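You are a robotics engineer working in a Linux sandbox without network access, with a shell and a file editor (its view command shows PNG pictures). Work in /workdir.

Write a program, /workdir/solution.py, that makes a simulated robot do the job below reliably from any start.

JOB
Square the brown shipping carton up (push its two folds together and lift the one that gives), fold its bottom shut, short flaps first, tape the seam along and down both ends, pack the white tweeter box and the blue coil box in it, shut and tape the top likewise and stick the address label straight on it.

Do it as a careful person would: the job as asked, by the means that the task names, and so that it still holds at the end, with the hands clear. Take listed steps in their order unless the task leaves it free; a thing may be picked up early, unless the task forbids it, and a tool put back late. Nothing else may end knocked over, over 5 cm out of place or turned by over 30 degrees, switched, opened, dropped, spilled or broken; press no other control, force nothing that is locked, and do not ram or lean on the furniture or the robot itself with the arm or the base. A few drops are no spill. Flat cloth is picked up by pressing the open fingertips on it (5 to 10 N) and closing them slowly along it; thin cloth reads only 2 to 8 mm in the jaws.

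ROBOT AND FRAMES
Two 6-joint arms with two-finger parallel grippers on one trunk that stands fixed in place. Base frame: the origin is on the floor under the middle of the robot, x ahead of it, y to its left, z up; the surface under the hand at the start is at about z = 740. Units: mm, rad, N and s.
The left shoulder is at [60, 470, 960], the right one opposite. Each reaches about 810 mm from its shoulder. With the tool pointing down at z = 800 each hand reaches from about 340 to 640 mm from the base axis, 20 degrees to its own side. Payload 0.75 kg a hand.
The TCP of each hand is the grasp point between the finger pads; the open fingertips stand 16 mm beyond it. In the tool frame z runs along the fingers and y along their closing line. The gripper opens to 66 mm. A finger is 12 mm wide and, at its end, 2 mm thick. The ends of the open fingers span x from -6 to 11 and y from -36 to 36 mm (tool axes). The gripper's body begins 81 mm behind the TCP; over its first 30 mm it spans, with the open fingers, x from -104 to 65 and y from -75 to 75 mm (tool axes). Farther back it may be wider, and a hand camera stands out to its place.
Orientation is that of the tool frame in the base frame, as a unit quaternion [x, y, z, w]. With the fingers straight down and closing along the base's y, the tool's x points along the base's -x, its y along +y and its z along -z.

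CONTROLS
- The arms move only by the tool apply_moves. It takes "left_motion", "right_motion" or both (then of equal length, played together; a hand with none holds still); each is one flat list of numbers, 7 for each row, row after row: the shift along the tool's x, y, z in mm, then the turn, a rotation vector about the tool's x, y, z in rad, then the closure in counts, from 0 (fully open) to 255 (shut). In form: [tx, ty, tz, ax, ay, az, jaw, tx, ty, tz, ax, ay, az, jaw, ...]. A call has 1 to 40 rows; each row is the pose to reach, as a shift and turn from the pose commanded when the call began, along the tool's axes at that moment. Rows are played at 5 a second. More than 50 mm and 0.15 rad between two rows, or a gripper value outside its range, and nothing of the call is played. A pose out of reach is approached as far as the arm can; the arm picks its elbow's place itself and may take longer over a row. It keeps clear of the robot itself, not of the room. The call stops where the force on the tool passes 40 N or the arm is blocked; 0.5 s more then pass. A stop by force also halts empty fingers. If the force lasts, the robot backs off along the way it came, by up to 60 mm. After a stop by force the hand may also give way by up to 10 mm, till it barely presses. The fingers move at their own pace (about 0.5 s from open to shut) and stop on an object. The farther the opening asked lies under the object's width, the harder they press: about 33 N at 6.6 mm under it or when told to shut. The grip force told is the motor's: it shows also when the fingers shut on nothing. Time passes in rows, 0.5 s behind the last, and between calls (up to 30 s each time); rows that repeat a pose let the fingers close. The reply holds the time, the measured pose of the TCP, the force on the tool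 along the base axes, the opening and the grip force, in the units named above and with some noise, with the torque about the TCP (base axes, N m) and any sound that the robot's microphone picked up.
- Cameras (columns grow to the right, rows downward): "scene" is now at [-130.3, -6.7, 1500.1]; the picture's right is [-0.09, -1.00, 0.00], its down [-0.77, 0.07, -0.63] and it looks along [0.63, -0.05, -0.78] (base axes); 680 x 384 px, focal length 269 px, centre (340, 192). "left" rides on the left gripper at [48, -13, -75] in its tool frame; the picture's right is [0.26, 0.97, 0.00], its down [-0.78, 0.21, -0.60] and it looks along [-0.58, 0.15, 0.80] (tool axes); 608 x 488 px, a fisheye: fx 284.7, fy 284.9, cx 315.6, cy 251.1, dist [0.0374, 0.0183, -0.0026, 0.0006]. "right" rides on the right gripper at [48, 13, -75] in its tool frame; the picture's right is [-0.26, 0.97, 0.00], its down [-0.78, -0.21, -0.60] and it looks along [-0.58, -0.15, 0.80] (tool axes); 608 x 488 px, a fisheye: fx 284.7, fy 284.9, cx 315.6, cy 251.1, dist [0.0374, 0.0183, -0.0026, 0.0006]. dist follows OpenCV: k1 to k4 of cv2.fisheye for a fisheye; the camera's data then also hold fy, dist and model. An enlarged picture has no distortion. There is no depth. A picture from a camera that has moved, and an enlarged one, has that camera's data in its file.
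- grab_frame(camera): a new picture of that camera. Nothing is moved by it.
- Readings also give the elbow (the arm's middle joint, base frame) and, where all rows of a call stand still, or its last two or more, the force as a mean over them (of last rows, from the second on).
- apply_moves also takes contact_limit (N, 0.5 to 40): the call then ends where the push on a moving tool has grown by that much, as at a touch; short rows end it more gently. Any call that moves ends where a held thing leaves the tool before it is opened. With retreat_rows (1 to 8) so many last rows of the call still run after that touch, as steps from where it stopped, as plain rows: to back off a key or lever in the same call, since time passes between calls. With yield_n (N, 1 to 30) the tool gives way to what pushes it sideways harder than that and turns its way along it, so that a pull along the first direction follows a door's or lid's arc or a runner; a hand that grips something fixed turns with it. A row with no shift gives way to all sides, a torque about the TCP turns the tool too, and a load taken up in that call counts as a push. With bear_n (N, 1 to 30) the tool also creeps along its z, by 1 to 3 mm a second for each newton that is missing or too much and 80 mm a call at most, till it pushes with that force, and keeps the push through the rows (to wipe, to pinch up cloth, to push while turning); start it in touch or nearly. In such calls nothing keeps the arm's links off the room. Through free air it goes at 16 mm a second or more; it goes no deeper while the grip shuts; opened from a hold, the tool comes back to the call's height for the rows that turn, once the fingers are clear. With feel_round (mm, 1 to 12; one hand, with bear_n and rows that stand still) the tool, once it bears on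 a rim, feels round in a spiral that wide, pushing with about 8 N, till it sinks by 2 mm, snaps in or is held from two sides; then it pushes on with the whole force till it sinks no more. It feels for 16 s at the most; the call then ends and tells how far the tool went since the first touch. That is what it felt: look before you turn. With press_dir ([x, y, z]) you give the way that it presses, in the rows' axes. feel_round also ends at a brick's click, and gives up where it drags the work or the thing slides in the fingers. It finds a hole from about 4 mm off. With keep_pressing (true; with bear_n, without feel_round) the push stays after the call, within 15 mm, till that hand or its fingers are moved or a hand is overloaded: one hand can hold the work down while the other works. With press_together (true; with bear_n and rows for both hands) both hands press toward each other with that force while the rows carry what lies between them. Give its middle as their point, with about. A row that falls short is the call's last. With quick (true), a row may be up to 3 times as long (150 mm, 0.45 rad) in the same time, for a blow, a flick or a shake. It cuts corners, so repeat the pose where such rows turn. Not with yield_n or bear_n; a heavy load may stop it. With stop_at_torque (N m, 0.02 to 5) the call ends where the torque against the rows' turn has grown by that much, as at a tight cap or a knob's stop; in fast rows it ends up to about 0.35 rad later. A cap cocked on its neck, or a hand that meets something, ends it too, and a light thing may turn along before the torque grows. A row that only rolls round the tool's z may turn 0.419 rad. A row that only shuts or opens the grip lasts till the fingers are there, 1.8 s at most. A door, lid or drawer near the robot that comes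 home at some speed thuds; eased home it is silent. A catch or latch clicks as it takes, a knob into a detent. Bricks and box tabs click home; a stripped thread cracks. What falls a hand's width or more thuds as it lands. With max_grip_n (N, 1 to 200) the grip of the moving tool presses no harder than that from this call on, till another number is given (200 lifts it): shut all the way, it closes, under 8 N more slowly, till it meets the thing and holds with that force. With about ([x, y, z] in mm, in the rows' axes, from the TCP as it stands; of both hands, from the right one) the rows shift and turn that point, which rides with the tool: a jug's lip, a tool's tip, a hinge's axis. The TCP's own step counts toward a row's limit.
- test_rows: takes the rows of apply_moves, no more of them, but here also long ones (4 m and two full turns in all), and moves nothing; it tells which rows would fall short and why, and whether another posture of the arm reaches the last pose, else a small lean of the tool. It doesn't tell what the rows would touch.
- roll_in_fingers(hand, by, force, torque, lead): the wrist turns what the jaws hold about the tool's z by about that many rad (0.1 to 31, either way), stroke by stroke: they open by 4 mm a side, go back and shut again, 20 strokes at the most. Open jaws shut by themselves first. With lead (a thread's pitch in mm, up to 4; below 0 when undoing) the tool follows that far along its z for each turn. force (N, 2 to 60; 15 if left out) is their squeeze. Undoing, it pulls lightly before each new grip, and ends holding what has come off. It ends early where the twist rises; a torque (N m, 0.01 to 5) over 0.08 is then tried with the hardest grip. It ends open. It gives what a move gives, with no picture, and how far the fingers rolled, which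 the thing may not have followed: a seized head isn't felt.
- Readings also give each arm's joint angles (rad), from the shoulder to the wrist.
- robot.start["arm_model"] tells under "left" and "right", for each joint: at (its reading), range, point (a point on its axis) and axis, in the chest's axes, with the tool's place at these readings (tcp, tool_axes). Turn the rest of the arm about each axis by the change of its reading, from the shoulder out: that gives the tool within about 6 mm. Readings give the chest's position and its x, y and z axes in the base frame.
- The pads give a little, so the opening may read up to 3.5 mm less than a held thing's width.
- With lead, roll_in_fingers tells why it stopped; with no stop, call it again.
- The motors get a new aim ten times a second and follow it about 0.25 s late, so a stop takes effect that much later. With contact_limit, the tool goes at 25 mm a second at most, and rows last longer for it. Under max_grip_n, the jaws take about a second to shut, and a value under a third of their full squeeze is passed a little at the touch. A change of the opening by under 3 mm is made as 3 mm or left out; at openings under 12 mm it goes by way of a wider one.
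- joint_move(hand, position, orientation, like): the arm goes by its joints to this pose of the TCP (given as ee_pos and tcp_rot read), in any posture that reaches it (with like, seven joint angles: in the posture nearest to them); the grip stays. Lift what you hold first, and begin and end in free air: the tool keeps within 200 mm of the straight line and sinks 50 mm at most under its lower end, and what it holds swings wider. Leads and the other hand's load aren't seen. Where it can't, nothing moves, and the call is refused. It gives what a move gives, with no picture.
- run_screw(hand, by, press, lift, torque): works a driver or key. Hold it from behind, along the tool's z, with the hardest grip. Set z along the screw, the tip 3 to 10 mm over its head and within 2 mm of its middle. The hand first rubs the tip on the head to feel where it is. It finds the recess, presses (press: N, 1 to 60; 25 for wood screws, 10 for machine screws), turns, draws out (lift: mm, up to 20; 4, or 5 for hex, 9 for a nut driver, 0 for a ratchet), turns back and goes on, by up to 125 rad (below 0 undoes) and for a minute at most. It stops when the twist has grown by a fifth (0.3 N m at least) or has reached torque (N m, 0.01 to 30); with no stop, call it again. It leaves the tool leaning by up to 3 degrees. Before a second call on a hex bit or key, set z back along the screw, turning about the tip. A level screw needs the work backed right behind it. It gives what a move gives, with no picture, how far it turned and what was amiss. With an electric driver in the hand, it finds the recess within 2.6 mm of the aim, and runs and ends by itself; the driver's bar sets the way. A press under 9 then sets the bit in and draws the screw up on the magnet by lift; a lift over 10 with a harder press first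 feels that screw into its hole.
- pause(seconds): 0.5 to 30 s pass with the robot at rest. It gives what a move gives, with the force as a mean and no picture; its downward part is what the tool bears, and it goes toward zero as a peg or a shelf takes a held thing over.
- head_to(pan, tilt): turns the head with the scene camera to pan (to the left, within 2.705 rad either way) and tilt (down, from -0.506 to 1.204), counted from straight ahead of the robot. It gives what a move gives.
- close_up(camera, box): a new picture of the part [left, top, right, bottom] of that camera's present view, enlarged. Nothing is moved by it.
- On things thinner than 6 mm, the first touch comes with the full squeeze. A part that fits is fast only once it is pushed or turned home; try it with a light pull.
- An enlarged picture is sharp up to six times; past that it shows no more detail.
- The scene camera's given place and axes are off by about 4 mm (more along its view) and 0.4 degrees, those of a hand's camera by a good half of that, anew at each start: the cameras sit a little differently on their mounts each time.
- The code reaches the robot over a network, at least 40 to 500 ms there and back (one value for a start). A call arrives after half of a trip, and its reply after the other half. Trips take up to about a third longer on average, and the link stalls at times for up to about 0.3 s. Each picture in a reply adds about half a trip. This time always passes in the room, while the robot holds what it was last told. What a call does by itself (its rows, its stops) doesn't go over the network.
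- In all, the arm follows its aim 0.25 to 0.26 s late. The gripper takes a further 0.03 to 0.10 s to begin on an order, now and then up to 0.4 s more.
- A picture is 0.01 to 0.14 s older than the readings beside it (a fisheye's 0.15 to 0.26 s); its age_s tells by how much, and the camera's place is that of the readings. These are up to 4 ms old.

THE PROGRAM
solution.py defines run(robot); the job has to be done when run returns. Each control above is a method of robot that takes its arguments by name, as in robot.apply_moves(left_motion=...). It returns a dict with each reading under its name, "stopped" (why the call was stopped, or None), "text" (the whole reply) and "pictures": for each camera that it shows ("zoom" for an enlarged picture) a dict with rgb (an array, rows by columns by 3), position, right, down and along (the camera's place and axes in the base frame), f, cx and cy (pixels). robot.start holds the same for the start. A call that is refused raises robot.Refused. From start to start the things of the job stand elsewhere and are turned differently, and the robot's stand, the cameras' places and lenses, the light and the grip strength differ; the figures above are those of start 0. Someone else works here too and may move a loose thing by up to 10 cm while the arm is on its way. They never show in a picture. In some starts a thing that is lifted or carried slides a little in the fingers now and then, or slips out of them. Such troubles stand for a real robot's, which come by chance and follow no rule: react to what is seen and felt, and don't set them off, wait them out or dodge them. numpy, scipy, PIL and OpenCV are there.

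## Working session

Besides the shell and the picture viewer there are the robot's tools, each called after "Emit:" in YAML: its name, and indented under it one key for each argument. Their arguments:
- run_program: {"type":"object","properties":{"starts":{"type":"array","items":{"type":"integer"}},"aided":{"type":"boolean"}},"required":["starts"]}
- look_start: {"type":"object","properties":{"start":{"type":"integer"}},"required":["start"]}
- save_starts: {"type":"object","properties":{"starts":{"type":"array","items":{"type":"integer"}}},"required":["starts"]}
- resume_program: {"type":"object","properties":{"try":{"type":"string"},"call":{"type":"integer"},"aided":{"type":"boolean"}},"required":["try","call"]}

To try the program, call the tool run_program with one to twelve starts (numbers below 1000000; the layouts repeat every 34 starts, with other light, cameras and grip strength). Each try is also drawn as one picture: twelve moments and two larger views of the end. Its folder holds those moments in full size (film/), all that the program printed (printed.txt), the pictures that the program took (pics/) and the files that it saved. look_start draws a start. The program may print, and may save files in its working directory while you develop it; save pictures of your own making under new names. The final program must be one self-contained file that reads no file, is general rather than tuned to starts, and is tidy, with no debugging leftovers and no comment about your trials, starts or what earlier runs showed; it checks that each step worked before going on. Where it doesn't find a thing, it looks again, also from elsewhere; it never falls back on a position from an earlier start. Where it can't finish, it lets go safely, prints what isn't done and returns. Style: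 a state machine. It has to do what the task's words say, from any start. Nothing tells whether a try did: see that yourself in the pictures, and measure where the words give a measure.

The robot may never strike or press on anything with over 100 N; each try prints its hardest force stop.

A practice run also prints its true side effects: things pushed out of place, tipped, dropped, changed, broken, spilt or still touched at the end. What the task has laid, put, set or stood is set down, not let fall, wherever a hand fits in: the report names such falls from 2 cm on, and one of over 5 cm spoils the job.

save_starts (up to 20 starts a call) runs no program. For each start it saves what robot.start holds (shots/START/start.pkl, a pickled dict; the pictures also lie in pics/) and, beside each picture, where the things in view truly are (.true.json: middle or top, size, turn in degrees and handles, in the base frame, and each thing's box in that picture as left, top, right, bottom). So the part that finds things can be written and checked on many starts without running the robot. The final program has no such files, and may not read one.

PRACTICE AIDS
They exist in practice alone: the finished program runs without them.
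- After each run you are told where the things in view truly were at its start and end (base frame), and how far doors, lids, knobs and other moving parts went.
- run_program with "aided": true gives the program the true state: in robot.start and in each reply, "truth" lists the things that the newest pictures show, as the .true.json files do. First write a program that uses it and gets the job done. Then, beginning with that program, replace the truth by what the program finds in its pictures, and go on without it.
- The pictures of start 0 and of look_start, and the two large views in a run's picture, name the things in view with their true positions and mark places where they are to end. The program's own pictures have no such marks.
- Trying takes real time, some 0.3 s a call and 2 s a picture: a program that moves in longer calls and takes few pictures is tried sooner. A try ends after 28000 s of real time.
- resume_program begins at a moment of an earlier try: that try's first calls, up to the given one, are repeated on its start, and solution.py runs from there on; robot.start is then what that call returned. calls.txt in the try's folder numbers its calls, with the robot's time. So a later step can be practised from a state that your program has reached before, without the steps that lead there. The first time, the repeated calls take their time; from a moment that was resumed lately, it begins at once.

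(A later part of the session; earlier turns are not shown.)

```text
fold_short2 525 | fold_long2 562 | take_gun2 588 | tape2 597 | check_tape2 618 | hold_flaps2 622 | take_gun2 700 | tape2 709 | check_tape2 730 | take_label2 734 | lay_label2 747 | press_label2 772 | tidy_up2 803 | The job is done.
calls 822

start 6: the program ran to its end; ended at 373 s after 212 calls; force stops 3, the hardest at 40 N; side effects: none; picture: runs/106_start6/film.png
truly, at the start (base frame, mm): brown shipping carton middle [436.0, -279.0, 742.0], turned -93.0 degrees; white tweeter box middle [407.0, 59.0, 769.0], turned -96.0 degrees; brown shipping carton inside top [391.0, -277.0, 818.0], turned -93.0 degrees; blue coil box middle [401.0, -31.0, 765.0], turned -92.0 degrees; address label middle [547.0, 42.0, 815.0], turned -82.0 degrees; brown shipping carton back bottom flap middle [338.0, -423.0, 751.0], turned to 0.0 degrees (shut 90.0, open 0.0); brown shipping carton front bottom flap middle [347.0, -274.0, 742.0], turned to 0.0 degrees (shut 90.0, open 0.0); brown shipping carton left bottom flap middle [353.0, -239.0, 748.0], turned to 0.0 degrees (shut 90.0, open 0.0); brown shipping carton back wall middle [427.0, -429.0, 751.0], turned to 178.0 degrees (shut 90.0, open 0.0); orange parts tray middle [404.0, 14.0, 746.0], turned -94.0 degrees; brown shipping carton left wall middle [438.0, -244.0, 748.0], turned to 2.0 degrees (shut 90.0, open 0.0); brown shipping carton back top flap middle [516.0, -434.0, 751.0], turned to 0.0 degrees (shut 90.0, open 0.0); label feeder middle [573.0, 45.0, 777.0], turned -82.0 degrees; brown shipping carton front top flap middle [525.0, -285.0, 742.0], turned to 0.0 degrees (shut 90.0, open 0.0); brown shipping carton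 left top flap middle [523.0, -249.0, 748.0], turned to 0.0 degrees (shut 90.0, open 0.0)
truly, at the end (base frame, mm): brown shipping carton middle [426.0, -244.0, 742.0], turned -93.0 degrees; white tweeter box middle [410.0, 62.0, 769.0], turned -94.0 degrees; brown shipping carton inside top [382.0, -242.0, 819.0], turned -93.0 degrees; blue coil box middle [404.0, -26.0, 765.0], turned -92.0 degrees; address label middle [547.0, 42.0, 815.0], turned -82.0 degrees; red tape gun middle [466.0, -700.0, 769.0], turned 23.0 degrees; lid middle [-80.0, -730.0, 973.0], turned 90.0 degrees; orange parts tray middle [409.0, 18.0, 746.0], turned -94.0 degrees; spray can middle [-80.0, -730.0, 889.0], turned 90.0 degrees; brown shipping carton right bottom flap middle [333.0, -425.0, 744.0], turned to -0.0 degrees (shut 90.0, open 0.0)
truly, parts that move: brown shipping carton back bottom flap turns from 90 (shut) to 0 (open) degrees: 0 at the start, 0 to 0.6 on the way, 0.4 at the end; brown shipping carton front bottom flap turns from 90 (shut) to 0 (open) degrees: 0 at the start, -0.1 to 0 on the way, -0 at the end; brown shipping carton left bottom flap turns from 90 (shut) to 0 (open) degrees: 0 at the start, 0 to 0.5 on the way, 0.4 at the end; brown shipping carton back wall turns from 90 (shut) to 0 (open) degrees: 178 at the start, 178 to 178 on the way, 178 at the end; brown shipping carton left wall turns from 90 (shut) to 0 (open) degrees: 2 at the start, 2 to 2 on the way, 2 at the end; brown shipping carton back top flap turns from 90 (shut) to 0 (open) degrees: 0 at the start, 0 to 0 on the way, 0 at the end; brown shipping carton front top flap turns from 90 (shut) to 0 (open) degrees: 0 at the start, 0 to 0 on the way, 0 at the end; brown shipping carton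 left top flap turns from 90 (shut) to 0 (open) degrees: 0 at the start, 0 to 0 on the way, 0 at the end
survey 0 | make_room 60 | make_room: stopped in row 14 (left hand): the held thing left the tool; the commanded pose is now the measured one
make_room 79 | lay_out 103 | lay_out: stopped in row 2 (right hand): the force on the tool passed its limit at 40 N (the readings are from after the stop); the commanded pose is now the measured one
lay_out 137 | lay_out: stopped in row 2 (right hand): the force on the tool passed its limit at 40 N (the readings are from after the stop); the commanded pose is now the measured one
lay_out 161 | lay_out: stopped in row 2 (right hand): the force on the tool passed its limit at 40 N (the readings are from after the stop); the commanded pose is now the measured one
tidy_up 186 | Not done: square the carton, shut the bottom, pack the boxes, shut the top, stick the label on straight.
calls 212

start 11: the program ran to its end; ended at 282 s after 144 calls; force stops 0; side effects: none; picture: runs/106_start11/film.png
truly, at the start (base frame, mm): white tweeter box middle [424.0, -78.0, 769.0], turned -170.0 degrees; brown shipping carton inside top [382.0, -333.0, 818.0], turned -98.0 degrees; blue coil box middle [336.0, -97.0, 765.0], turned -166.0 degrees; address label middle [556.0, -23.0, 815.0], turned -85.0 degrees; brown shipping carton front bottom flap middle [338.0, -327.0, 742.0], turned to 0.0 degrees (shut 90.0, open 0.0); brown shipping carton left bottom flap middle [346.0, -292.0, 748.0], turned to 0.0 degrees (shut 90.0, open 0.0); brown shipping carton back bottom flap middle [317.0, -475.0, 751.0], turned to 0.0 degrees (shut 90.0, open 0.0); brown shipping carton left wall middle [431.0, -304.0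, 748.0], turned to 2.0 degrees (shut 90.0, open 0.0); brown shipping carton back wall middle [405.0, -487.0, 751.0], turned to 178.0 degrees (shut 90.0, open 0.0); brown shipping carton left top flap middle [515.0, -315.0, 748.0], turned to 0.0 degrees (shut 90.0, open 0.0); brown shipping carton front top flap middle [514.0, -351.0, 742.0], turned to 0.0 degrees (shut 90.0, open 0.0); brown shipping carton back top flap middle [494.0, -499.0, 751.0], turned to 0.0 degrees (shut 90.0, open 0.0); orange parts tray middle [380.0, -88.0, 746.0], turned -168.0 degrees
truly, at the end (base frame, mm): brown shipping carton middle [426.0, -339.0, 742.0], turned -98.0 degrees; white tweeter box middle [421.0, -77.0, 769.0], turned -177.0 degrees; brown shipping carton inside top [382.0, -333.0, 818.0], turned -98.0 degrees; blue coil box middle [357.0, -92.0, 765.0], turned -162.0 degrees; address label middle [556.0, -23.0, 815.0], turned -85.0 degrees; lid middle [-80.0, -780.0, 973.0], turned 90.0 degrees; brown shipping carton right bottom flap middle [317.0, -511.0, 744.0], turned to -0.0 degrees (shut 90.0, open 0.0); red tape gun middle [535.0, -711.0, 769.0], turned 22.0 degrees; brown shipping carton right wall middle [401.0, -522.0, 744.0], turned to 2.0 degrees (shut 90.0, open 0.0); brown shipping carton back bottom flap middle [317.0, -475.0, 751.0], turned to 0.0 degrees (shut 90.0, open 0.0); brown shipping carton back wall middle [405.0, -487.0, 751.0], turned to 178.0 degrees (shut 90.0, open 0.0); spray can middle [-80.0, -780.0, 889.0], turned 90.0 degrees; brown shipping carton back top flap middle [494.0, -499.0, 751.0], turned to 0.0 degrees (shut 90.0, open 0.0)
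truly, parts that move: brown shipping carton front bottom flap turns from 90 (shut) to 0 (open) degrees: 0 at the start, 0 to 0 on the way, 0 at the end; brown shipping carton left bottom flap turns from 90 (shut) to 0 (open) degrees: 0 at the start, 0 to 0 on the way, 0 at the end; brown shipping carton back bottom flap turns from 90 (shut) to 0 (open) degrees: 0 at the start, 0 to 0 on the way, 0 at the end; brown shipping carton left wall turns from 90 (shut) to 0 (open) degrees: 2 at the start, 2 to 2 on the way, 2 at the end; brown shipping carton back wall turns from 90 (shut) to 0 (open) degrees: 178 at the start, 178 to 178 on the way, 178 at the end; brown shipping carton left top flap turns from 90 (shut) to 0 (open) degrees: 0 at the start, 0 to 0 on the way, 0 at the end; brown shipping carton front top flap turns from 90 (shut) to 0 (open) degrees: 0 at the start, 0 to 0 on the way, 0 at the end; brown shipping carton back top flap turns from 90 (shut) to 0 (open) degrees: 0 at the start, 0 to 0 on the way, 0 at the end
survey 0 | make_room 60 | make_room: stopped in row 6 (left hand): the held thing left the tool; the commanded pose is now the measured one
make_room 79 | make_room: stopped in row 13 (left hand): the held thing left the tool; the commanded pose is now the measured one
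make_room 100 | make_room: stopped in row 13 (left hand): the held thing left the tool; the commanded pose is now the measured one
tidy_up 122 | Not done: square the carton, shut the bottom, pack the boxes, shut the top, stick the label on straight.
calls 144

start 12: the program ran to its end; ended at 410 s after 205 calls; force stops 3, the hardest at 48 N; side effects: none; picture: runs/106_start12/film.png
truly, at the start (base frame, mm): white tweeter box middle [329.0, -28.0, 769.0], turned 88.0 degrees; brown shipping carton inside top [424.0, -372.0, 818.0], turned 85.0 degrees; blue coil box middle [328.0, 62.0, 765.0], turned 92.0 degrees; address label middle [465.0, 41.0, 815.0], turned -83.0 degrees; orange parts tray middle [328.0, 17.0, 746.0], turned 90.0 degrees; brown shipping carton right top flap middle [309.0, -177.0, 744.0], turned to -0.0 degrees (shut 90.0, open 0.0); brown shipping carton back top flap middle [303.0, -212.0, 751.0], turned to 0.0 degrees (shut 90.0, open 0.0); label feeder middle [491.0, 44.0, 777.0], turned -83.0 degrees; brown shipping carton left wall middle [376.0, -404.0, 748.0], turned to 2.0 degrees (shut 90.0, open 0.0); brown shipping carton left top flap middle [292.0, -397.0, 748.0], turned to 0.0 degrees (shut 90.0, open 0.0); brown shipping carton front top flap middle [291.0, -361.0, 742.0], turned to 0.0 degrees (shut 90.0, open 0.0); brown shipping carton back wall middle [391.0, -219.0, 751.0], turned to 178.0 degrees (shut 90.0, open 0.0); brown shipping carton left bottom flap middle [461.0, -410.0, 748.0], turned to 0.0 degrees (shut 90.0, open 0.0); brown shipping carton front bottom flap middle [468.0, -376.0, 742.0], turned to 0.0 degrees (shut 90.0, open 0.0); brown shipping carton back bottom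 flap middle [480.0, -226.0, 751.0], turned to 0.0 degrees (shut 90.0, open 0.0); red tape gun middle [369.0, -682.0, 769.0], turned 19.0 degrees
truly, at the end (base frame, mm): brown shipping carton middle [292.0, -330.0, 742.0], turned 37.0 degrees; white tweeter box middle [330.0, -22.0, 769.0], turned 88.0 degrees; brown shipping carton inside top [318.0, -366.0, 819.0], turned 37.0 degrees; blue coil box middle [331.0, 69.0, 765.0], turned 92.0 degrees; address label middle [465.0, 41.0, 815.0], turned -83.0 degrees; red tape gun middle [369.0, -682.0, 769.0], turned 19.0 degrees; orange parts tray middle [331.0, 22.0, 746.0], turned 89.0 degrees; label feeder middle [491.0, 44.0, 777.0], turned -83.0 degrees
truly, parts that move: brown shipping carton right top flap turns from 90 (shut) to 0 (open) degrees: -0 at the start, -0.1 to -0 on the way, -0.1 at the end; brown shipping carton back top flap turns from 90 (shut) to 0 (open) degrees: 0 at the start, 0 to 0.6 on the way, 0.5 at the end; brown shipping carton left wall turns from 90 (shut) to 0 (open) degrees: 2 at the start, 2 to 2 on the way, 2 at the end; brown shipping carton left top flap turns from 90 (shut) to 0 (open) degrees: 0 at the start, 0 to 0 on the way, 0 at the end; brown shipping carton front top flap turns from 90 (shut) to 0 (open) degrees: 0 at the start, 0 to 0 on the way, 0 at the end; brown shipping carton back wall turns from 90 (shut) to 0 (open) degrees: 178 at the start, 178 to 178 on the way, 178 at the end; brown shipping carton left bottom flap turns from 90 (shut) to 0 (open) degrees: 0 at the start, 0 to 0.5 on the way, 0.4 at the end; brown shipping carton front bottom flap turns from 90 (shut) to 0 (open) degrees: 0 at the start, -0.1 to 0 on the way, -0 at the end
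survey 0 | make_room 60 | lay_out 86 | lay_out: stopped in row 2 (right hand): the force on the tool passed its limit at 48 N (the readings are from after the stop); the commanded pose is now the measured one
lay_out 138 | lay_out: stopped in row 2 (right hand): the force on the tool passed its limit at 40 N (the readings are from after the stop); the commanded pose is now the measured one
lay_out 157 | lay_out: stopped in row 2 (right hand): the force on the tool passed its limit at 40 N (the readings are from after the stop); the commanded pose is now the measured one
tidy_up 178 | Not done: square the carton, shut the bottom, pack the boxes, shut the top, stick the label on straight.
calls 205

start 15: the program ran to its end; ended at 982 s after 415 calls; force stops 0; side effects: none; picture: runs/106_start15/film.png
truly, at the start (base frame, mm): white tweeter box middle [335.0, -65.0, 769.0], turned 96.0 degrees; brown shipping carton inside top [411.0, -275.0, 818.0], turned -127.0 degrees; blue coil box middle [322.0, 24.0, 765.0], turned 100.0 degrees; address label middle [498.0, 46.0, 815.0], turned -63.0 degrees; orange parts tray middle [329.0, -20.0, 746.0], turned 98.0 degrees; label feeder middle [521.0, 58.0, 777.0], turned -63.0 degrees; brown shipping carton back bottom flap middle [285.0, -367.0, 751.0], turned to 0.0 degrees (shut 90.0, open 0.0); brown shipping carton front bottom flap middle [376.0, -248.0, 742.0], turned to 0.0 degrees (shut 90.0, open 0.0); brown shipping carton back wall middle [356.0, -421.0, 751.0], turned to 178.0 degrees (shut 90.0, open 0.0); brown shipping carton left bottom flap middle [400.0, -222.0, 748.0], turned to 0.0 degrees (shut 90.0, open 0.0); brown shipping carton right bottom flap middle [267.0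, -398.0, 744.0], turned to -0.0 degrees (shut 90.0, open 0.0); brown shipping carton left wall middle [468.0, -274.0, 748.0], turned to 2.0 degrees (shut 90.0, open 0.0); brown shipping carton back top flap middle [426.0, -475.0, 751.0], turned to 0.0 degrees (shut 90.0, open 0.0); brown shipping carton front top flap middle [517.0, -356.0, 742.0], turned to 0.0 degrees (shut 90.0, open 0.0); brown shipping carton left top flap middle [535.0, -325.0, 748.0], turned to 0.0 degrees (shut 90.0, open 0.0); red grille cloth middle [736.0, 57.0, 761.0], its own corners [[753.0, 146.0, 741.0], [817.0, 50.0, 741.0], [637.0, 3.0, 741.0], [667.0, 51.0, 777.0]], 23% lying open
truly, at the end (base frame, mm): brown shipping carton middle [316.0, -225.0, 866.0], turned -96.0 degrees; white tweeter box middle [337.0, -65.0, 769.0], turned 93.0 degrees; blue coil box middle [328.0, 28.0, 765.0], turned 99.0 degrees; address label middle [498.0, 46.0, 815.0], turned -63.0 degrees; red tape gun middle [487.0, -660.0, 767.0], turned -55.0 degrees; orange parts tray middle [334.0, -18.0, 746.0], turned 97.0 degrees; label feeder middle [521.0, 58.0, 777.0], turned -63.0 degrees; brown shipping carton left wall middle [403.0, -125.0, 866.0], turned to 87.5 degrees (shut 90.0, open 0.0); lid middle [-130.0, -730.0, 973.0], turned 90.0 degrees; brown shipping carton left bottom flap middle [398.0, -162.0, 913.0], turned to 90.0 degrees (shut 90.0, open 0.0); brown shipping carton right wall middle [381.0, -347.0, 866.0], turned to 87.5 degrees (shut 90.0, open 0.0)
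truly, parts that move: brown shipping carton back bottom flap turns from 90 (shut) to 0 (open) degrees: 0 at the start, -29.8 to 90.3 on the way, 53.2 at the end; brown shipping carton front bottom flap turns from 90 (shut) to 0 (open) degrees: 0 at the start, 0 to 90.3 on the way, 53.2 at the end; brown shipping carton back wall turns from 90 (shut) to 0 (open) degrees: 178 at the start, 45 to 178 on the way, 92.5 at the end; brown shipping carton left bottom flap turns from 90 (shut) to 0 (open) degrees: 0 at the start, 0 to 160.7 on the way, 90 at the end; brown shipping carton right bottom flap turns from 90 (shut) to 0 (open) degrees: -0 at the start, -0 to 163.3 on the way, 88.9 at the end; brown shipping carton left wall turns from 90 (shut) to 0 (open) degrees: 2 at the start, 2 to 135 on the way, 87.5 at the end; brown shipping carton back top flap turns from 90 (shut) to 0 (open) degrees: 0 at the start, -0.2 to 6.6 on the way, 1.3 at the end; brown shipping carton front top flap turns from 90 (shut) to 0 (open) degrees: 0 at the start, -4.6 to 3.4 on the way, 0.7 at the end
survey 0 | make_room 60 | lay_out 84 | push_open 127 | raise_fold 156 | overbend 158 | stand_up 169 | fold_short 197 | fold_long 211 | take_gun 237 | tape 246 | tape: the right hand has lost what it held
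hold_flaps 252 | take_gun 269 | take_gun: the tape gun cannot be found
hold_flaps 280 | take_gun 297 | take_gun: the tape gun cannot be found
hold_flaps 308 | take_gun 325 | tape 337 | check_tape 358 | check_tape: the seam is not taped
hold_flaps 362 | take_gun 381 | take_gun: the tape gun cannot be found
tidy_up 392 | Not done: shut the bottom, pack the boxes, shut the top, stick the label on straight.
calls 415

start 25: the program ran to its end; ended at 2073 s after 944 calls; force stops 0; side effects: none; picture: runs/106_start25/film.png
truly, at the start (base frame, mm): brown shipping carton middle [420.0, -355.0, 742.0], turned -90.0 degrees; white tweeter box middle [311.0, -151.0, 769.0], turned 88.0 degrees; brown shipping carton inside top [376.0, -355.0, 818.0], turned -90.0 degrees; blue coil box middle [311.0, -61.0, 765.0], turned 92.0 degrees; address label middle [499.0, -25.0, 815.0], turned -90.0 degrees; orange parts tray middle [311.0, -106.0, 746.0], turned 90.0 degrees; brown shipping carton back bottom flap middle [331.0, -505.0, 751.0], turned to 0.0 degrees (shut 90.0, open 0.0); brown shipping carton front bottom flap middle [331.0, -355.0, 742.0], turned to 0.0 degrees (shut 90.0, open 0.0); brown shipping carton left bottom flap middle [335.0, -320.0, 748.0], turned to 0.0 degrees (shut 90.0, open 0.0); label feeder middle [525.0, -25.0, 777.0], turned -90.0 degrees; brown shipping carton back wall middle [420.0, -505.0, 751.0], turned to 178.0 degrees (shut 90.0, open 0.0); brown shipping carton left wall middle [420.0, -320.0, 748.0], turned to 2.0 degrees (shut 90.0, open 0.0); brown shipping carton back top flap middle [509.0, -505.0, 751.0], turned to 0.0 degrees (shut 90.0, open 0.0); brown shipping carton front top flap middle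 [509.0, -355.0, 742.0], turned to 0.0 degrees (shut 90.0, open 0.0); brown shipping carton left top flap middle [505.0, -320.0, 748.0], turned to 0.0 degrees (shut 90.0, open 0.0); red tape gun middle [430.0, -705.0, 769.0], turned 5.0 degrees
truly, at the end (base frame, mm): brown shipping carton middle [413.0, -315.0, 792.0], turned -94.0 degrees; address label middle [313.0, -311.0, 845.0], turned 177.0 degrees; red tape gun middle [431.0, -700.0, 769.0], turned 6.0 degrees; brown shipping carton right wall middle [329.0, -424.0, 792.0], turned to 88.3 degrees (shut 90.0, open 0.0); brown shipping carton right top flap middle [331.0, -386.0, 839.0], turned to 89.9 degrees (shut 90.0, open 0.0); lid middle [-130.0, -780.0, 973.0], turned 90.0 degrees
truly, parts that move: brown shipping carton back bottom flap turns from 90 (shut) to 0 (open) degrees: 0 at the start, -31.8 to 90.3 on the way, 90 at the end; brown shipping carton front bottom flap turns from 90 (shut) to 0 (open) degrees: 0 at the start, 0 to 90.3 on the way, 90 at the end; brown shipping carton left bottom flap turns from 90 (shut) to 0 (open) degrees: 0 at the start, 0 to 160.1 on the way, 89.7 at the end; brown shipping carton back wall turns from 90 (shut) to 0 (open) degrees: 178 at the start, 45 to 178 on the way, 91.7 at the end; brown shipping carton left wall turns from 90 (shut) to 0 (open) degrees: 2 at the start, 2 to 135 on the way, 88.3 at the end; brown shipping carton back top flap turns from 90 (shut) to 0 (open) degrees: 0 at the start, -31.5 to 90.3 on the way, 90.2 at the end; brown shipping carton front top flap turns from 90 (shut) to 0 (open) degrees: 0 at the start, -3.2 to 90.3 on the way, 90 at the end; brown shipping carton left top flap turns from 90 (shut) to 0 (open)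 degrees: 0 at the start, 0 to 159.5 on the way, 89.9 at the end
survey 0 | make_room 60 | make_room: stopped in row 10 (left hand): the held thing left the tool; the commanded pose is now the measured one
make_room 80 | lay_out 107 | push_open 122 | raise_fold 153 | overbend 155 | stand_up 167 | fold_short 193 | fold_long 209 | take_gun 236 | tape 245 | tape: the right hand cannot follow its path
hold_flaps 261 | take_gun 281 | tape 290 | check_tape 311 | hold_flaps 315 | take_gun 390 | tape 399 | check_tape 420 | lay_over 424 | stand_up2 447 | pack2 473 | pack2 517 | fold_short2 534 | fold_long2 593 | take_gun2 619 | tape2 628 | tape: the right hand cannot follow its path
hold_flaps2 644 | take_gun2 666 | tape2 675 | check_tape2 696 | hold_flaps2 700 | take_gun2 774 | tape2 783 | check_tape2 804 | take_label2 808 | lay_label2 845 | press_label2 870 | tidy_up2 903 | tidy_up: the tray's rim was missed
tidy_up2 923 | The job is done.
calls 944

start 24: the program ran to its end; ended at 2374 s after 1026 calls; force stops 0; side effects: none; picture: runs/106_start24/film.png
truly, at the start (base frame, mm): white tweeter box middle [420.0, 30.0, 769.0], turned -105.0 degrees; brown shipping carton inside top [485.0, -270.0, 818.0], turned -104.0 degrees; blue coil box middle [399.0, -57.0, 765.0], turned -101.0 degrees; address label middle [568.0, 2.0, 815.0], turned -77.0 degrees; orange parts tray middle [409.0, -13.0, 746.0], turned -103.0 degrees; brown shipping carton back bottom flap middle [407.0, -405.0, 751.0], turned to 0.0 degrees (shut 90.0, open 0.0); label feeder middle [593.0, 8.0, 777.0], turned -77.0 degrees; brown shipping carton front bottom flap middle [442.0, -260.0, 742.0], turned to 0.0 degrees (shut 90.0, open 0.0); brown shipping carton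 back wall middle [494.0, -426.0, 751.0], turned to 178.0 degrees (shut 90.0, open 0.0); brown shipping carton left bottom flap middle [454.0, -226.0, 748.0], turned to 0.0 degrees (shut 90.0, open 0.0); brown shipping carton left wall middle [537.0, -246.0, 748.0], turned to 2.0 degrees (shut 90.0, open 0.0); brown shipping carton back top flap middle [580.0, -447.0, 751.0], turned to 0.0 degrees (shut 90.0, open 0.0); brown shipping carton front top flap middle [615.0, -301.0, 742.0], turned to 0.0 degrees (shut 90.0, open 0.0); brown shipping carton left top flap middle [620.0, -266.0, 748.0], turned to 0.0 degrees (shut 90.0, open 0.0)
truly, at the end (base frame, mm): brown shipping carton middle [422.0, -222.0, 792.0], turned -104.0 degrees; address label middle [323.0, -200.0, 845.0], turned 166.0 degrees; lid middle [-30.0, -730.0, 973.0], turned 90.0 degrees; spray can middle [-30.0, -730.0, 889.0], turned 90.0 degrees; red tape gun middle [545.0, -697.0, 769.0], turned -11.0 degrees; orange parts tray middle [414.0, -7.0, 746.0], turned -102.0 degrees; brown shipping carton left wall middle [374.0, -97.0, 792.0], turned to 87.4 degrees (shut 90.0, open 0.0); glue bottle middle [-30.0, -930.0, 887.0], turned -180.0 degrees; brown shipping carton left top flap middle [366.0, -134.0, 839.0], turned to 90.0 degrees (shut 90.0, open 0.0)
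truly, parts that move: brown shipping carton back bottom flap turns from 90 (shut) to 0 (open) degrees: 0 at the start, -31.2 to 90.3 on the way, 90 at the end; brown shipping carton front bottom flap turns from 90 (shut) to 0 (open) degrees: 0 at the start, 0 to 90.3 on the way, 90 at the end; brown shipping carton back wall turns from 90 (shut) to 0 (open) degrees: 178 at the start, 45 to 178 on the way, 92.6 at the end; brown shipping carton left bottom flap turns from 90 (shut) to 0 (open) degrees: 0 at the start, 0 to 158.9 on the way, 89.7 at the end; brown shipping carton left wall turns from 90 (shut) to 0 (open) degrees: 2 at the start, 2 to 135 on the way, 87.4 at the end; brown shipping carton back top flap turns from 90 (shut) to 0 (open) degrees: 0 at the start, -30.5 to 90.3 on the way, 90.3 at the end; brown shipping carton front top flap turns from 90 (shut) to 0 (open) degrees: 0 at the start, -5.9 to 90.3 on the way, 90.1 at the end; brown shipping carton left top flap turns from 90 (shut) to 0 (open) degrees: 0 at the start, -0.9 to 158.3 on the way, 90 at the end
survey 0 | make_room 60 | make_room: stopped in row 12 (left hand): the held thing left the tool; the commanded pose is now the measured one
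make_room 80 | lay_out 108 | push_open 164 | raise_fold 195 | overbend 197 | stand_up 209 | fold_short 237 | fold_long 276 | take_gun 303 | tape 312 | check_tape 333 | hold_flaps 337 | take_gun 397 | tape 406 | check_tape 427 | lay_over 431 | stand_up2 597 | pack2 621 | pack2 666 | fold_short2 684 | fold_long2 740 | take_gun2 767 | tape2 776 | check_tape2 797 | hold_flaps2 801 | take_gun2 881 | tape2 890 | check_tape2 911 | take_label2 915 | lay_label2 951 | press_label2 977 | tidy_up2 1005 | The job is done.
calls 1026

start 31: the program ran to its end; ended at 1141 s after 454 calls; force stops 1, the hardest at 40 N; side effects: ship carton back top is still touched; picture: runs/106_start31/film.png
truly, at the start (base frame, mm): white tweeter box middle [393.0, 12.0, 769.0], turned -98.0 degrees; brown shipping carton inside top [453.0, -310.0, 818.0], turned -76.0 degrees; blue coil box middle [384.0, -78.0, 765.0], turned -94.0 degrees; address label middle [530.0, -18.0, 815.0], turned -98.0 degrees; brown shipping carton back bottom flap middle [446.0, -466.0, 751.0], turned to 0.0 degrees (shut 90.0, open 0.0); brown shipping carton front bottom flap middle [410.0, -321.0, 742.0], turned to 0.0 degrees (shut 90.0, open 0.0); brown shipping carton back wall middle [533.0, -445.0, 751.0], turned to 178.0 degrees (shut 90.0, open 0.0); brown shipping carton left bottom flap middle [406.0, -286.0, 748.0], turned to 0.0 degrees (shut 90.0, open 0.0); brown shipping carton left wall middle [488.0, -265.0, 748.0], turned to 2.0 degrees (shut 90.0, open 0.0); brown shipping carton back top flap middle [619.0, -424.0, 751.0], turned to 0.0 degrees (shut 90.0, open 0.0); orange parts tray middle [388.0, -33.0, 746.0], turned -96.0 degrees; brown shipping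 carton front top flap middle [583.0, -278.0, 742.0], turned to 0.0 degrees (shut 90.0, open 0.0); brown shipping carton left top flap middle [571.0, -245.0, 748.0], turned to 0.0 degrees (shut 90.0, open 0.0); red tape gun middle [470.0, -708.0, 769.0], turned 15.0 degrees; label feeder middle [556.0, -21.0, 777.0], turned -98.0 degrees; carton leaflet middle [816.0, -334.0, 873.0], turned -83.0 degrees
truly, at the end (base frame, mm): brown shipping carton middle [300.0, -616.0, 899.0], turned 0.0 degrees; white tweeter box middle [393.0, 14.0, 769.0], turned -97.0 degrees; brown shipping carton inside top [300.0, -704.0, 885.0], turned 0.0 degrees; blue coil box middle [384.0, -72.0, 765.0], turned -95.0 degrees; address label middle [530.0, -18.0, 815.0], turned -98.0 degrees; brown shipping carton back top flap middle [312.0, -741.0, 1040.0], turned to -21.5 degrees (shut 90.0, open 0.0); brown shipping carton back wall middle [309.0, -759.0, 955.0], turned to 92.5 degrees (shut 90.0, open 0.0); brown shipping carton left top flap middle [196.0, -657.0, 1010.0], turned to 0.8 degrees (shut 90.0, open 0.0); brown shipping carton right top flap middle [419.0, -656.0, 1002.0], turned to 0.9 degrees (shut 90.0, open 0.0); brown shipping carton back bottom flap middle [307.0, -742.0, 894.0], turned to 90.1 degrees (shut 90.0, open 0.0); brown shipping carton front top flap middle [303.0, -584.0, 982.0], turned to 1.0 degrees (shut 90.0, open 0.0); brown shipping carton left wall middle [193.0, -689.0, 931.0], turned to 87.5 degrees (shut 90.0, open 0.0); brown shipping carton right wall middle [416.0, -687.0, 923.0], turned to 87.5 degrees (shut 90.0, open 0.0); brown shipping carton left bottom flap middle [230.0, -704.0, 885.0], turned to 89.8 degrees (shut 90.0, open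 0.0); brown shipping carton right bottom flap middle [377.0, -706.0, 881.0], turned to 89.8 degrees (shut 90.0, open 0.0); brown shipping carton front bottom flap middle [299.0, -671.0, 866.0], turned to 89.9 degrees (shut 90.0, open 0.0)
truly, parts that move: brown shipping carton back bottom flap turns from 90 (shut) to 0 (open) degrees: 0 at the start, -31.2 to 90.3 on the way, 90.1 at the end; brown shipping carton front bottom flap turns from 90 (shut) to 0 (open) degrees: 0 at the start, 0 to 90.3 on the way, 89.9 at the end; brown shipping carton back wall turns from 90 (shut) to 0 (open) degrees: 178 at the start, 45 to 178 on the way, 92.5 at the end; brown shipping carton left bottom flap turns from 90 (shut) to 0 (open) degrees: 0 at the start, 0 to 159.9 on the way, 89.8 at the end; brown shipping carton left wall turns from 90 (shut) to 0 (open) degrees: 2 at the start, 2 to 135 on the way, 87.5 at the end; brown shipping carton back top flap turns from 90 (shut) to 0 (open) degrees: 0 at the start, -31.5 to 4.2 on the way, -21.5 at the end; brown shipping carton front top flap turns from 90 (shut) to 0 (open) degrees: 0 at the start, -5 to 1.1 on the way, 1 at the end; brown shipping carton left top flap turns from 90 (shut) to 0 (open) degrees: 0 at the start, 0 to 2.5 on the way, 0.8 at the end
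survey 0 | make_room 60 | make_room: stopped in row 14 (left hand): the held thing left the tool; the commanded pose is now the measured one
make_room 79 | lay_out 104 | push_open 150 | raise_fold 179 | overbend 181 | stand_up 193 | fold_short 220 | fold_long 236 | take_gun 264 | tape 273 | check_tape 294 | hold_flaps 298 | take_gun 355 | tape 364 | check_tape 385 | lay_over 389 | stand_up2 411 | stand_up: stopped in row 24 (right hand): the force on the tool passed its limit at 40 N (the readings are from after the stop); the commanded pose is now the measured one
find_carton2 423 | find_carton: the carton cannot be found
find_carton2 427 | find_carton: the carton cannot be found
find_carton2 429 | find_carton: the carton cannot be found
tidy_up2 431 | Not done: pack the boxes, shut the top, stick the label on straight.
calls 454

start 19: the program ran to its end; ended at 1057 s after 424 calls; force stops 0; side effects: none; picture: runs/106_start19/film.png
truly, at the start (base frame, mm): white tweeter box middle [385.0, 25.0, 769.0], turned -92.0 degrees; brown shipping carton inside top [479.0, -331.0, 818.0], turned -102.0 degrees; blue coil box middle [385.0, -65.0, 765.0], turned -88.0 degrees; address label middle [549.0, -25.0, 815.0], turned -90.0 degrees; brown shipping carton back bottom flap middle [406.0, -469.0, 751.0], turned to 0.0 degrees (shut 90.0, open 0.0); brown shipping carton front bottom flap middle [436.0, -322.0, 742.0], turned to 0.0 degrees (shut 90.0, open 0.0); brown shipping carton left bottom flap middle [447.0, -288.0, 748.0], turned to 0.0 degrees (shut 90.0, open 0.0); brown shipping carton back wall middle [493.0, -487.0, 751.0], turned to 178.0 degrees (shut 90.0, open 0.0); brown shipping carton left wall middle [530.0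, -305.0, 748.0], turned to 2.0 degrees (shut 90.0, open 0.0); brown shipping carton back top flap middle [580.0, -505.0, 751.0], turned to 0.0 degrees (shut 90.0, open 0.0); brown shipping carton front top flap middle [610.0, -358.0, 742.0], turned to 0.0 degrees (shut 90.0, open 0.0); brown shipping carton left top flap middle [613.0, -322.0, 748.0], turned to 0.0 degrees (shut 90.0, open 0.0); red tape gun middle [480.0, -705.0, 769.0], turned 5.0 degrees
truly, at the end (base frame, mm): brown shipping carton middle [320.0, -219.0, 866.0], turned -99.0 degrees; white tweeter box middle [390.0, 29.0, 769.0], turned -91.0 degrees; blue coil box middle [389.0, -60.0, 765.0], turned -88.0 degrees; address label middle [549.0, -25.0, 815.0], turned -90.0 degrees; red tape gun middle [481.0, -703.0, 769.0], turned 5.0 degrees; lid middle [-80.0, -780.0, 973.0], turned 90.0 degrees; orange parts tray middle [390.0, -15.0, 746.0], turned -91.0 degrees; spray can middle [-80.0, -780.0, 889.0], turned 90.0 degrees; brown shipping carton left wall middle [414.0, -118.0, 866.0], turned to 92.3 degrees (shut 90.0, open 0.0); brown shipping carton left bottom flap middle [410.0, -155.0, 914.0], turned to 88.6 degrees (shut 90.0, open 0.0)
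truly, parts that move: brown shipping carton back bottom flap turns from 90 (shut) to 0 (open) degrees: 0 at the start, -31.2 to 90.3 on the way, 44 at the end; brown shipping carton front bottom flap turns from 90 (shut) to 0 (open) degrees: 0 at the start, -0.2 to 90.3 on the way, 53.2 at the end; brown shipping carton left bottom flap turns from 90 (shut) to 0 (open) degrees: 0 at the start, 0 to 161.1 on the way, 88.6 at the end; brown shipping carton back wall turns from 90 (shut) to 0 (open) degrees: 178 at the start, 45 to 178 on the way, 87.7 at the end; brown shipping carton left wall turns from 90 (shut) to 0 (open) degrees: 2 at the start, 2 to 135 on the way, 92.3 at the end; brown shipping carton back top flap turns from 90 (shut) to 0 (open) degrees: 0 at the start, -3.1 to 4.3 on the way, 1.5 at the end; brown shipping carton front top flap turns from 90 (shut) to 0 (open) degrees: 0 at the start, -3.9 to 3.5 on the way, -1.4 at the end; brown shipping carton left top flap turns from 90 (shut) to 0 (open) degrees: 0 at the start, 0 to 6.5 on the way, 1.5 at the end
survey 0 | make_room 60 | make_room: stopped in row 13 (left hand): the held thing left the tool; the commanded pose is now the measured one
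make_room 82 | lay_out 110 | push_open 148 | raise_fold 182 | overbend 184 | stand_up 196 | fold_short 223 | fold_long 239 | take_gun 264 | tape 273 | check_tape 294 | check_tape: the seam is not taped
hold_flaps 298 | hold_flaps: the carton does not stay in its place
hold_flaps 332 | hold_flaps: the carton does not stay in its place
hold_flaps 366 | hold_flaps: the carton does not stay in its place
tidy_up 400 | Not done: shut the bottom, pack the boxes, shut the top, stick the label on straight.
calls 424

start 14: the program ran to its end; ended at 1734 s after 772 calls; force stops 0; side effects: ship tray was pushed out of place; ship label is still touched; picture: runs/106_start14/film.png
truly, at the start (base frame, mm): brown shipping carton middle [406.0, -313.0, 742.0], turned -94.0 degrees; white tweeter box middle [380.0, 17.0, 769.0], turned -167.0 degrees; brown shipping carton inside top [362.0, -310.0, 818.0], turned -94.0 degrees; blue coil box middle [292.0, -5.0, 765.0], turned -163.0 degrees; address label middle [508.0, -14.0, 815.0], turned -101.0 degrees; orange parts tray middle [336.0, 6.0, 746.0], turned -165.0 degrees; brown shipping carton left bottom flap middle [324.0, -272.0, 748.0], turned to 0.0 degrees (shut 90.0, open 0.0); brown shipping carton front bottom flap middle [318.0, -307.0, 742.0], turned to 0.0 degrees (shut 90.0, open 0.0); brown shipping carton left wall middle [409.0, -278.0, 748.0], turned to 2.0 degrees (shut 90.0, open 0.0); label feeder middle [533.0, -19.0, 777.0], turned -101.0 degrees; brown shipping carton back bottom flap middle [307.0, -456.0, 751.0], turned to 0.0 degrees (shut 90.0, open 0.0); brown shipping carton back wall middle [395.0, -463.0, 751.0], turned to 178.0 degrees (shut 90.0, open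 0.0); brown shipping carton left top flap middle [494.0, -285.0, 748.0], turned to 0.0 degrees (shut 90.0, open 0.0); brown shipping carton front top flap middle [495.0, -320.0, 742.0], turned to 0.0 degrees (shut 90.0, open 0.0); brown shipping carton back top flap middle [484.0, -469.0, 751.0], turned to 0.0 degrees (shut 90.0, open 0.0); red grille cloth middle [736.0, 7.0, 761.0], its own corners [[753.0, 96.0, 741.0], [817.0, -1.0, 741.0], [637.0, -47.0, 741.0], [668.0, 1.0, 777.0]], 23% lying open
truly, at the end (base frame, mm): brown shipping carton middle [423.0, -200.0, 792.0], turned -94.0 degrees; address label middle [243.0, 236.0, 968.0], turned -51.0 degrees; orange parts tray middle [335.0, 67.0, 746.0], turned -166.0 degrees; red tape gun middle [465.0, -741.0, 769.0], turned 9.0 degrees; brown shipping carton left wall middle [354.0, -82.0, 792.0], turned to 90.4 degrees (shut 90.0, open 0.0); brown shipping carton left top flap middle [351.0, -120.0, 839.0], turned to 90.0 degrees (shut 90.0, open 0.0); lid middle [-130.0, -780.0, 973.0], turned 90.0 degrees
truly, parts that move: brown shipping carton left bottom flap turns from 90 (shut) to 0 (open) degrees: 0 at the start, 0 to 156.2 on the way, 89.7 at the end; brown shipping carton front bottom flap turns from 90 (shut) to 0 (open) degrees: 0 at the start, 0 to 90.4 on the way, 90 at the end; brown shipping carton left wall turns from 90 (shut) to 0 (open) degrees: 2 at the start, 2 to 135 on the way, 90.4 at the end; brown shipping carton back bottom flap turns from 90 (shut) to 0 (open) degrees: 0 at the start, -30.9 to 90.3 on the way, 90 at the end; brown shipping carton back wall turns from 90 (shut) to 0 (open) degrees: 178 at the start, 45 to 178 on the way, 89.6 at the end; brown shipping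 carton left top flap turns from 90 (shut) to 0 (open) degrees: 0 at the start, 0 to 157.3 on the way, 90 at the end; brown shipping carton front top flap turns from 90 (shut) to 0 (open) degrees: 0 at the start, -2.4 to 90.3 on the way, 90.2 at the end; brown shipping carton back top flap turns from 90 (shut) to 0 (open) degrees: 0 at the start, -32.6 to 90.3 on the way, 90.3 at the end
survey 0 | make_room 60 | lay_out 86 | push_open 101 | raise_fold 131 | overbend 133 | stand_up 145 | fold_short 172 | fold_long 188 | take_gun 212 | tape 221 | tape: the right hand cannot follow its path
hold_flaps 237 | take_gun 276 | tape 285 | check_tape 306 | hold_flaps 310 | take_gun 384 | tape 393 | check_tape 414 | lay_over 418 | stand_up2 457 | pack2 484 | pack2 504 | fold_short2 522 | fold_long2 556 | take_gun2 582 | tape2 591 | check_tape2 612 | hold_flaps2 616 | take_gun2 689 | tape2 698 | check_tape2 719 | take_label2 723 | lay_label2 738 | lay_label: the left hand cannot follow its path
lay_label2 744 | lay_label: the left hand cannot follow its path
lay_label2 752 | lay_label: the left hand cannot follow its path
tidy_up2 758 | Not done: stick the label on straight, put the tray back.
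calls 772
```

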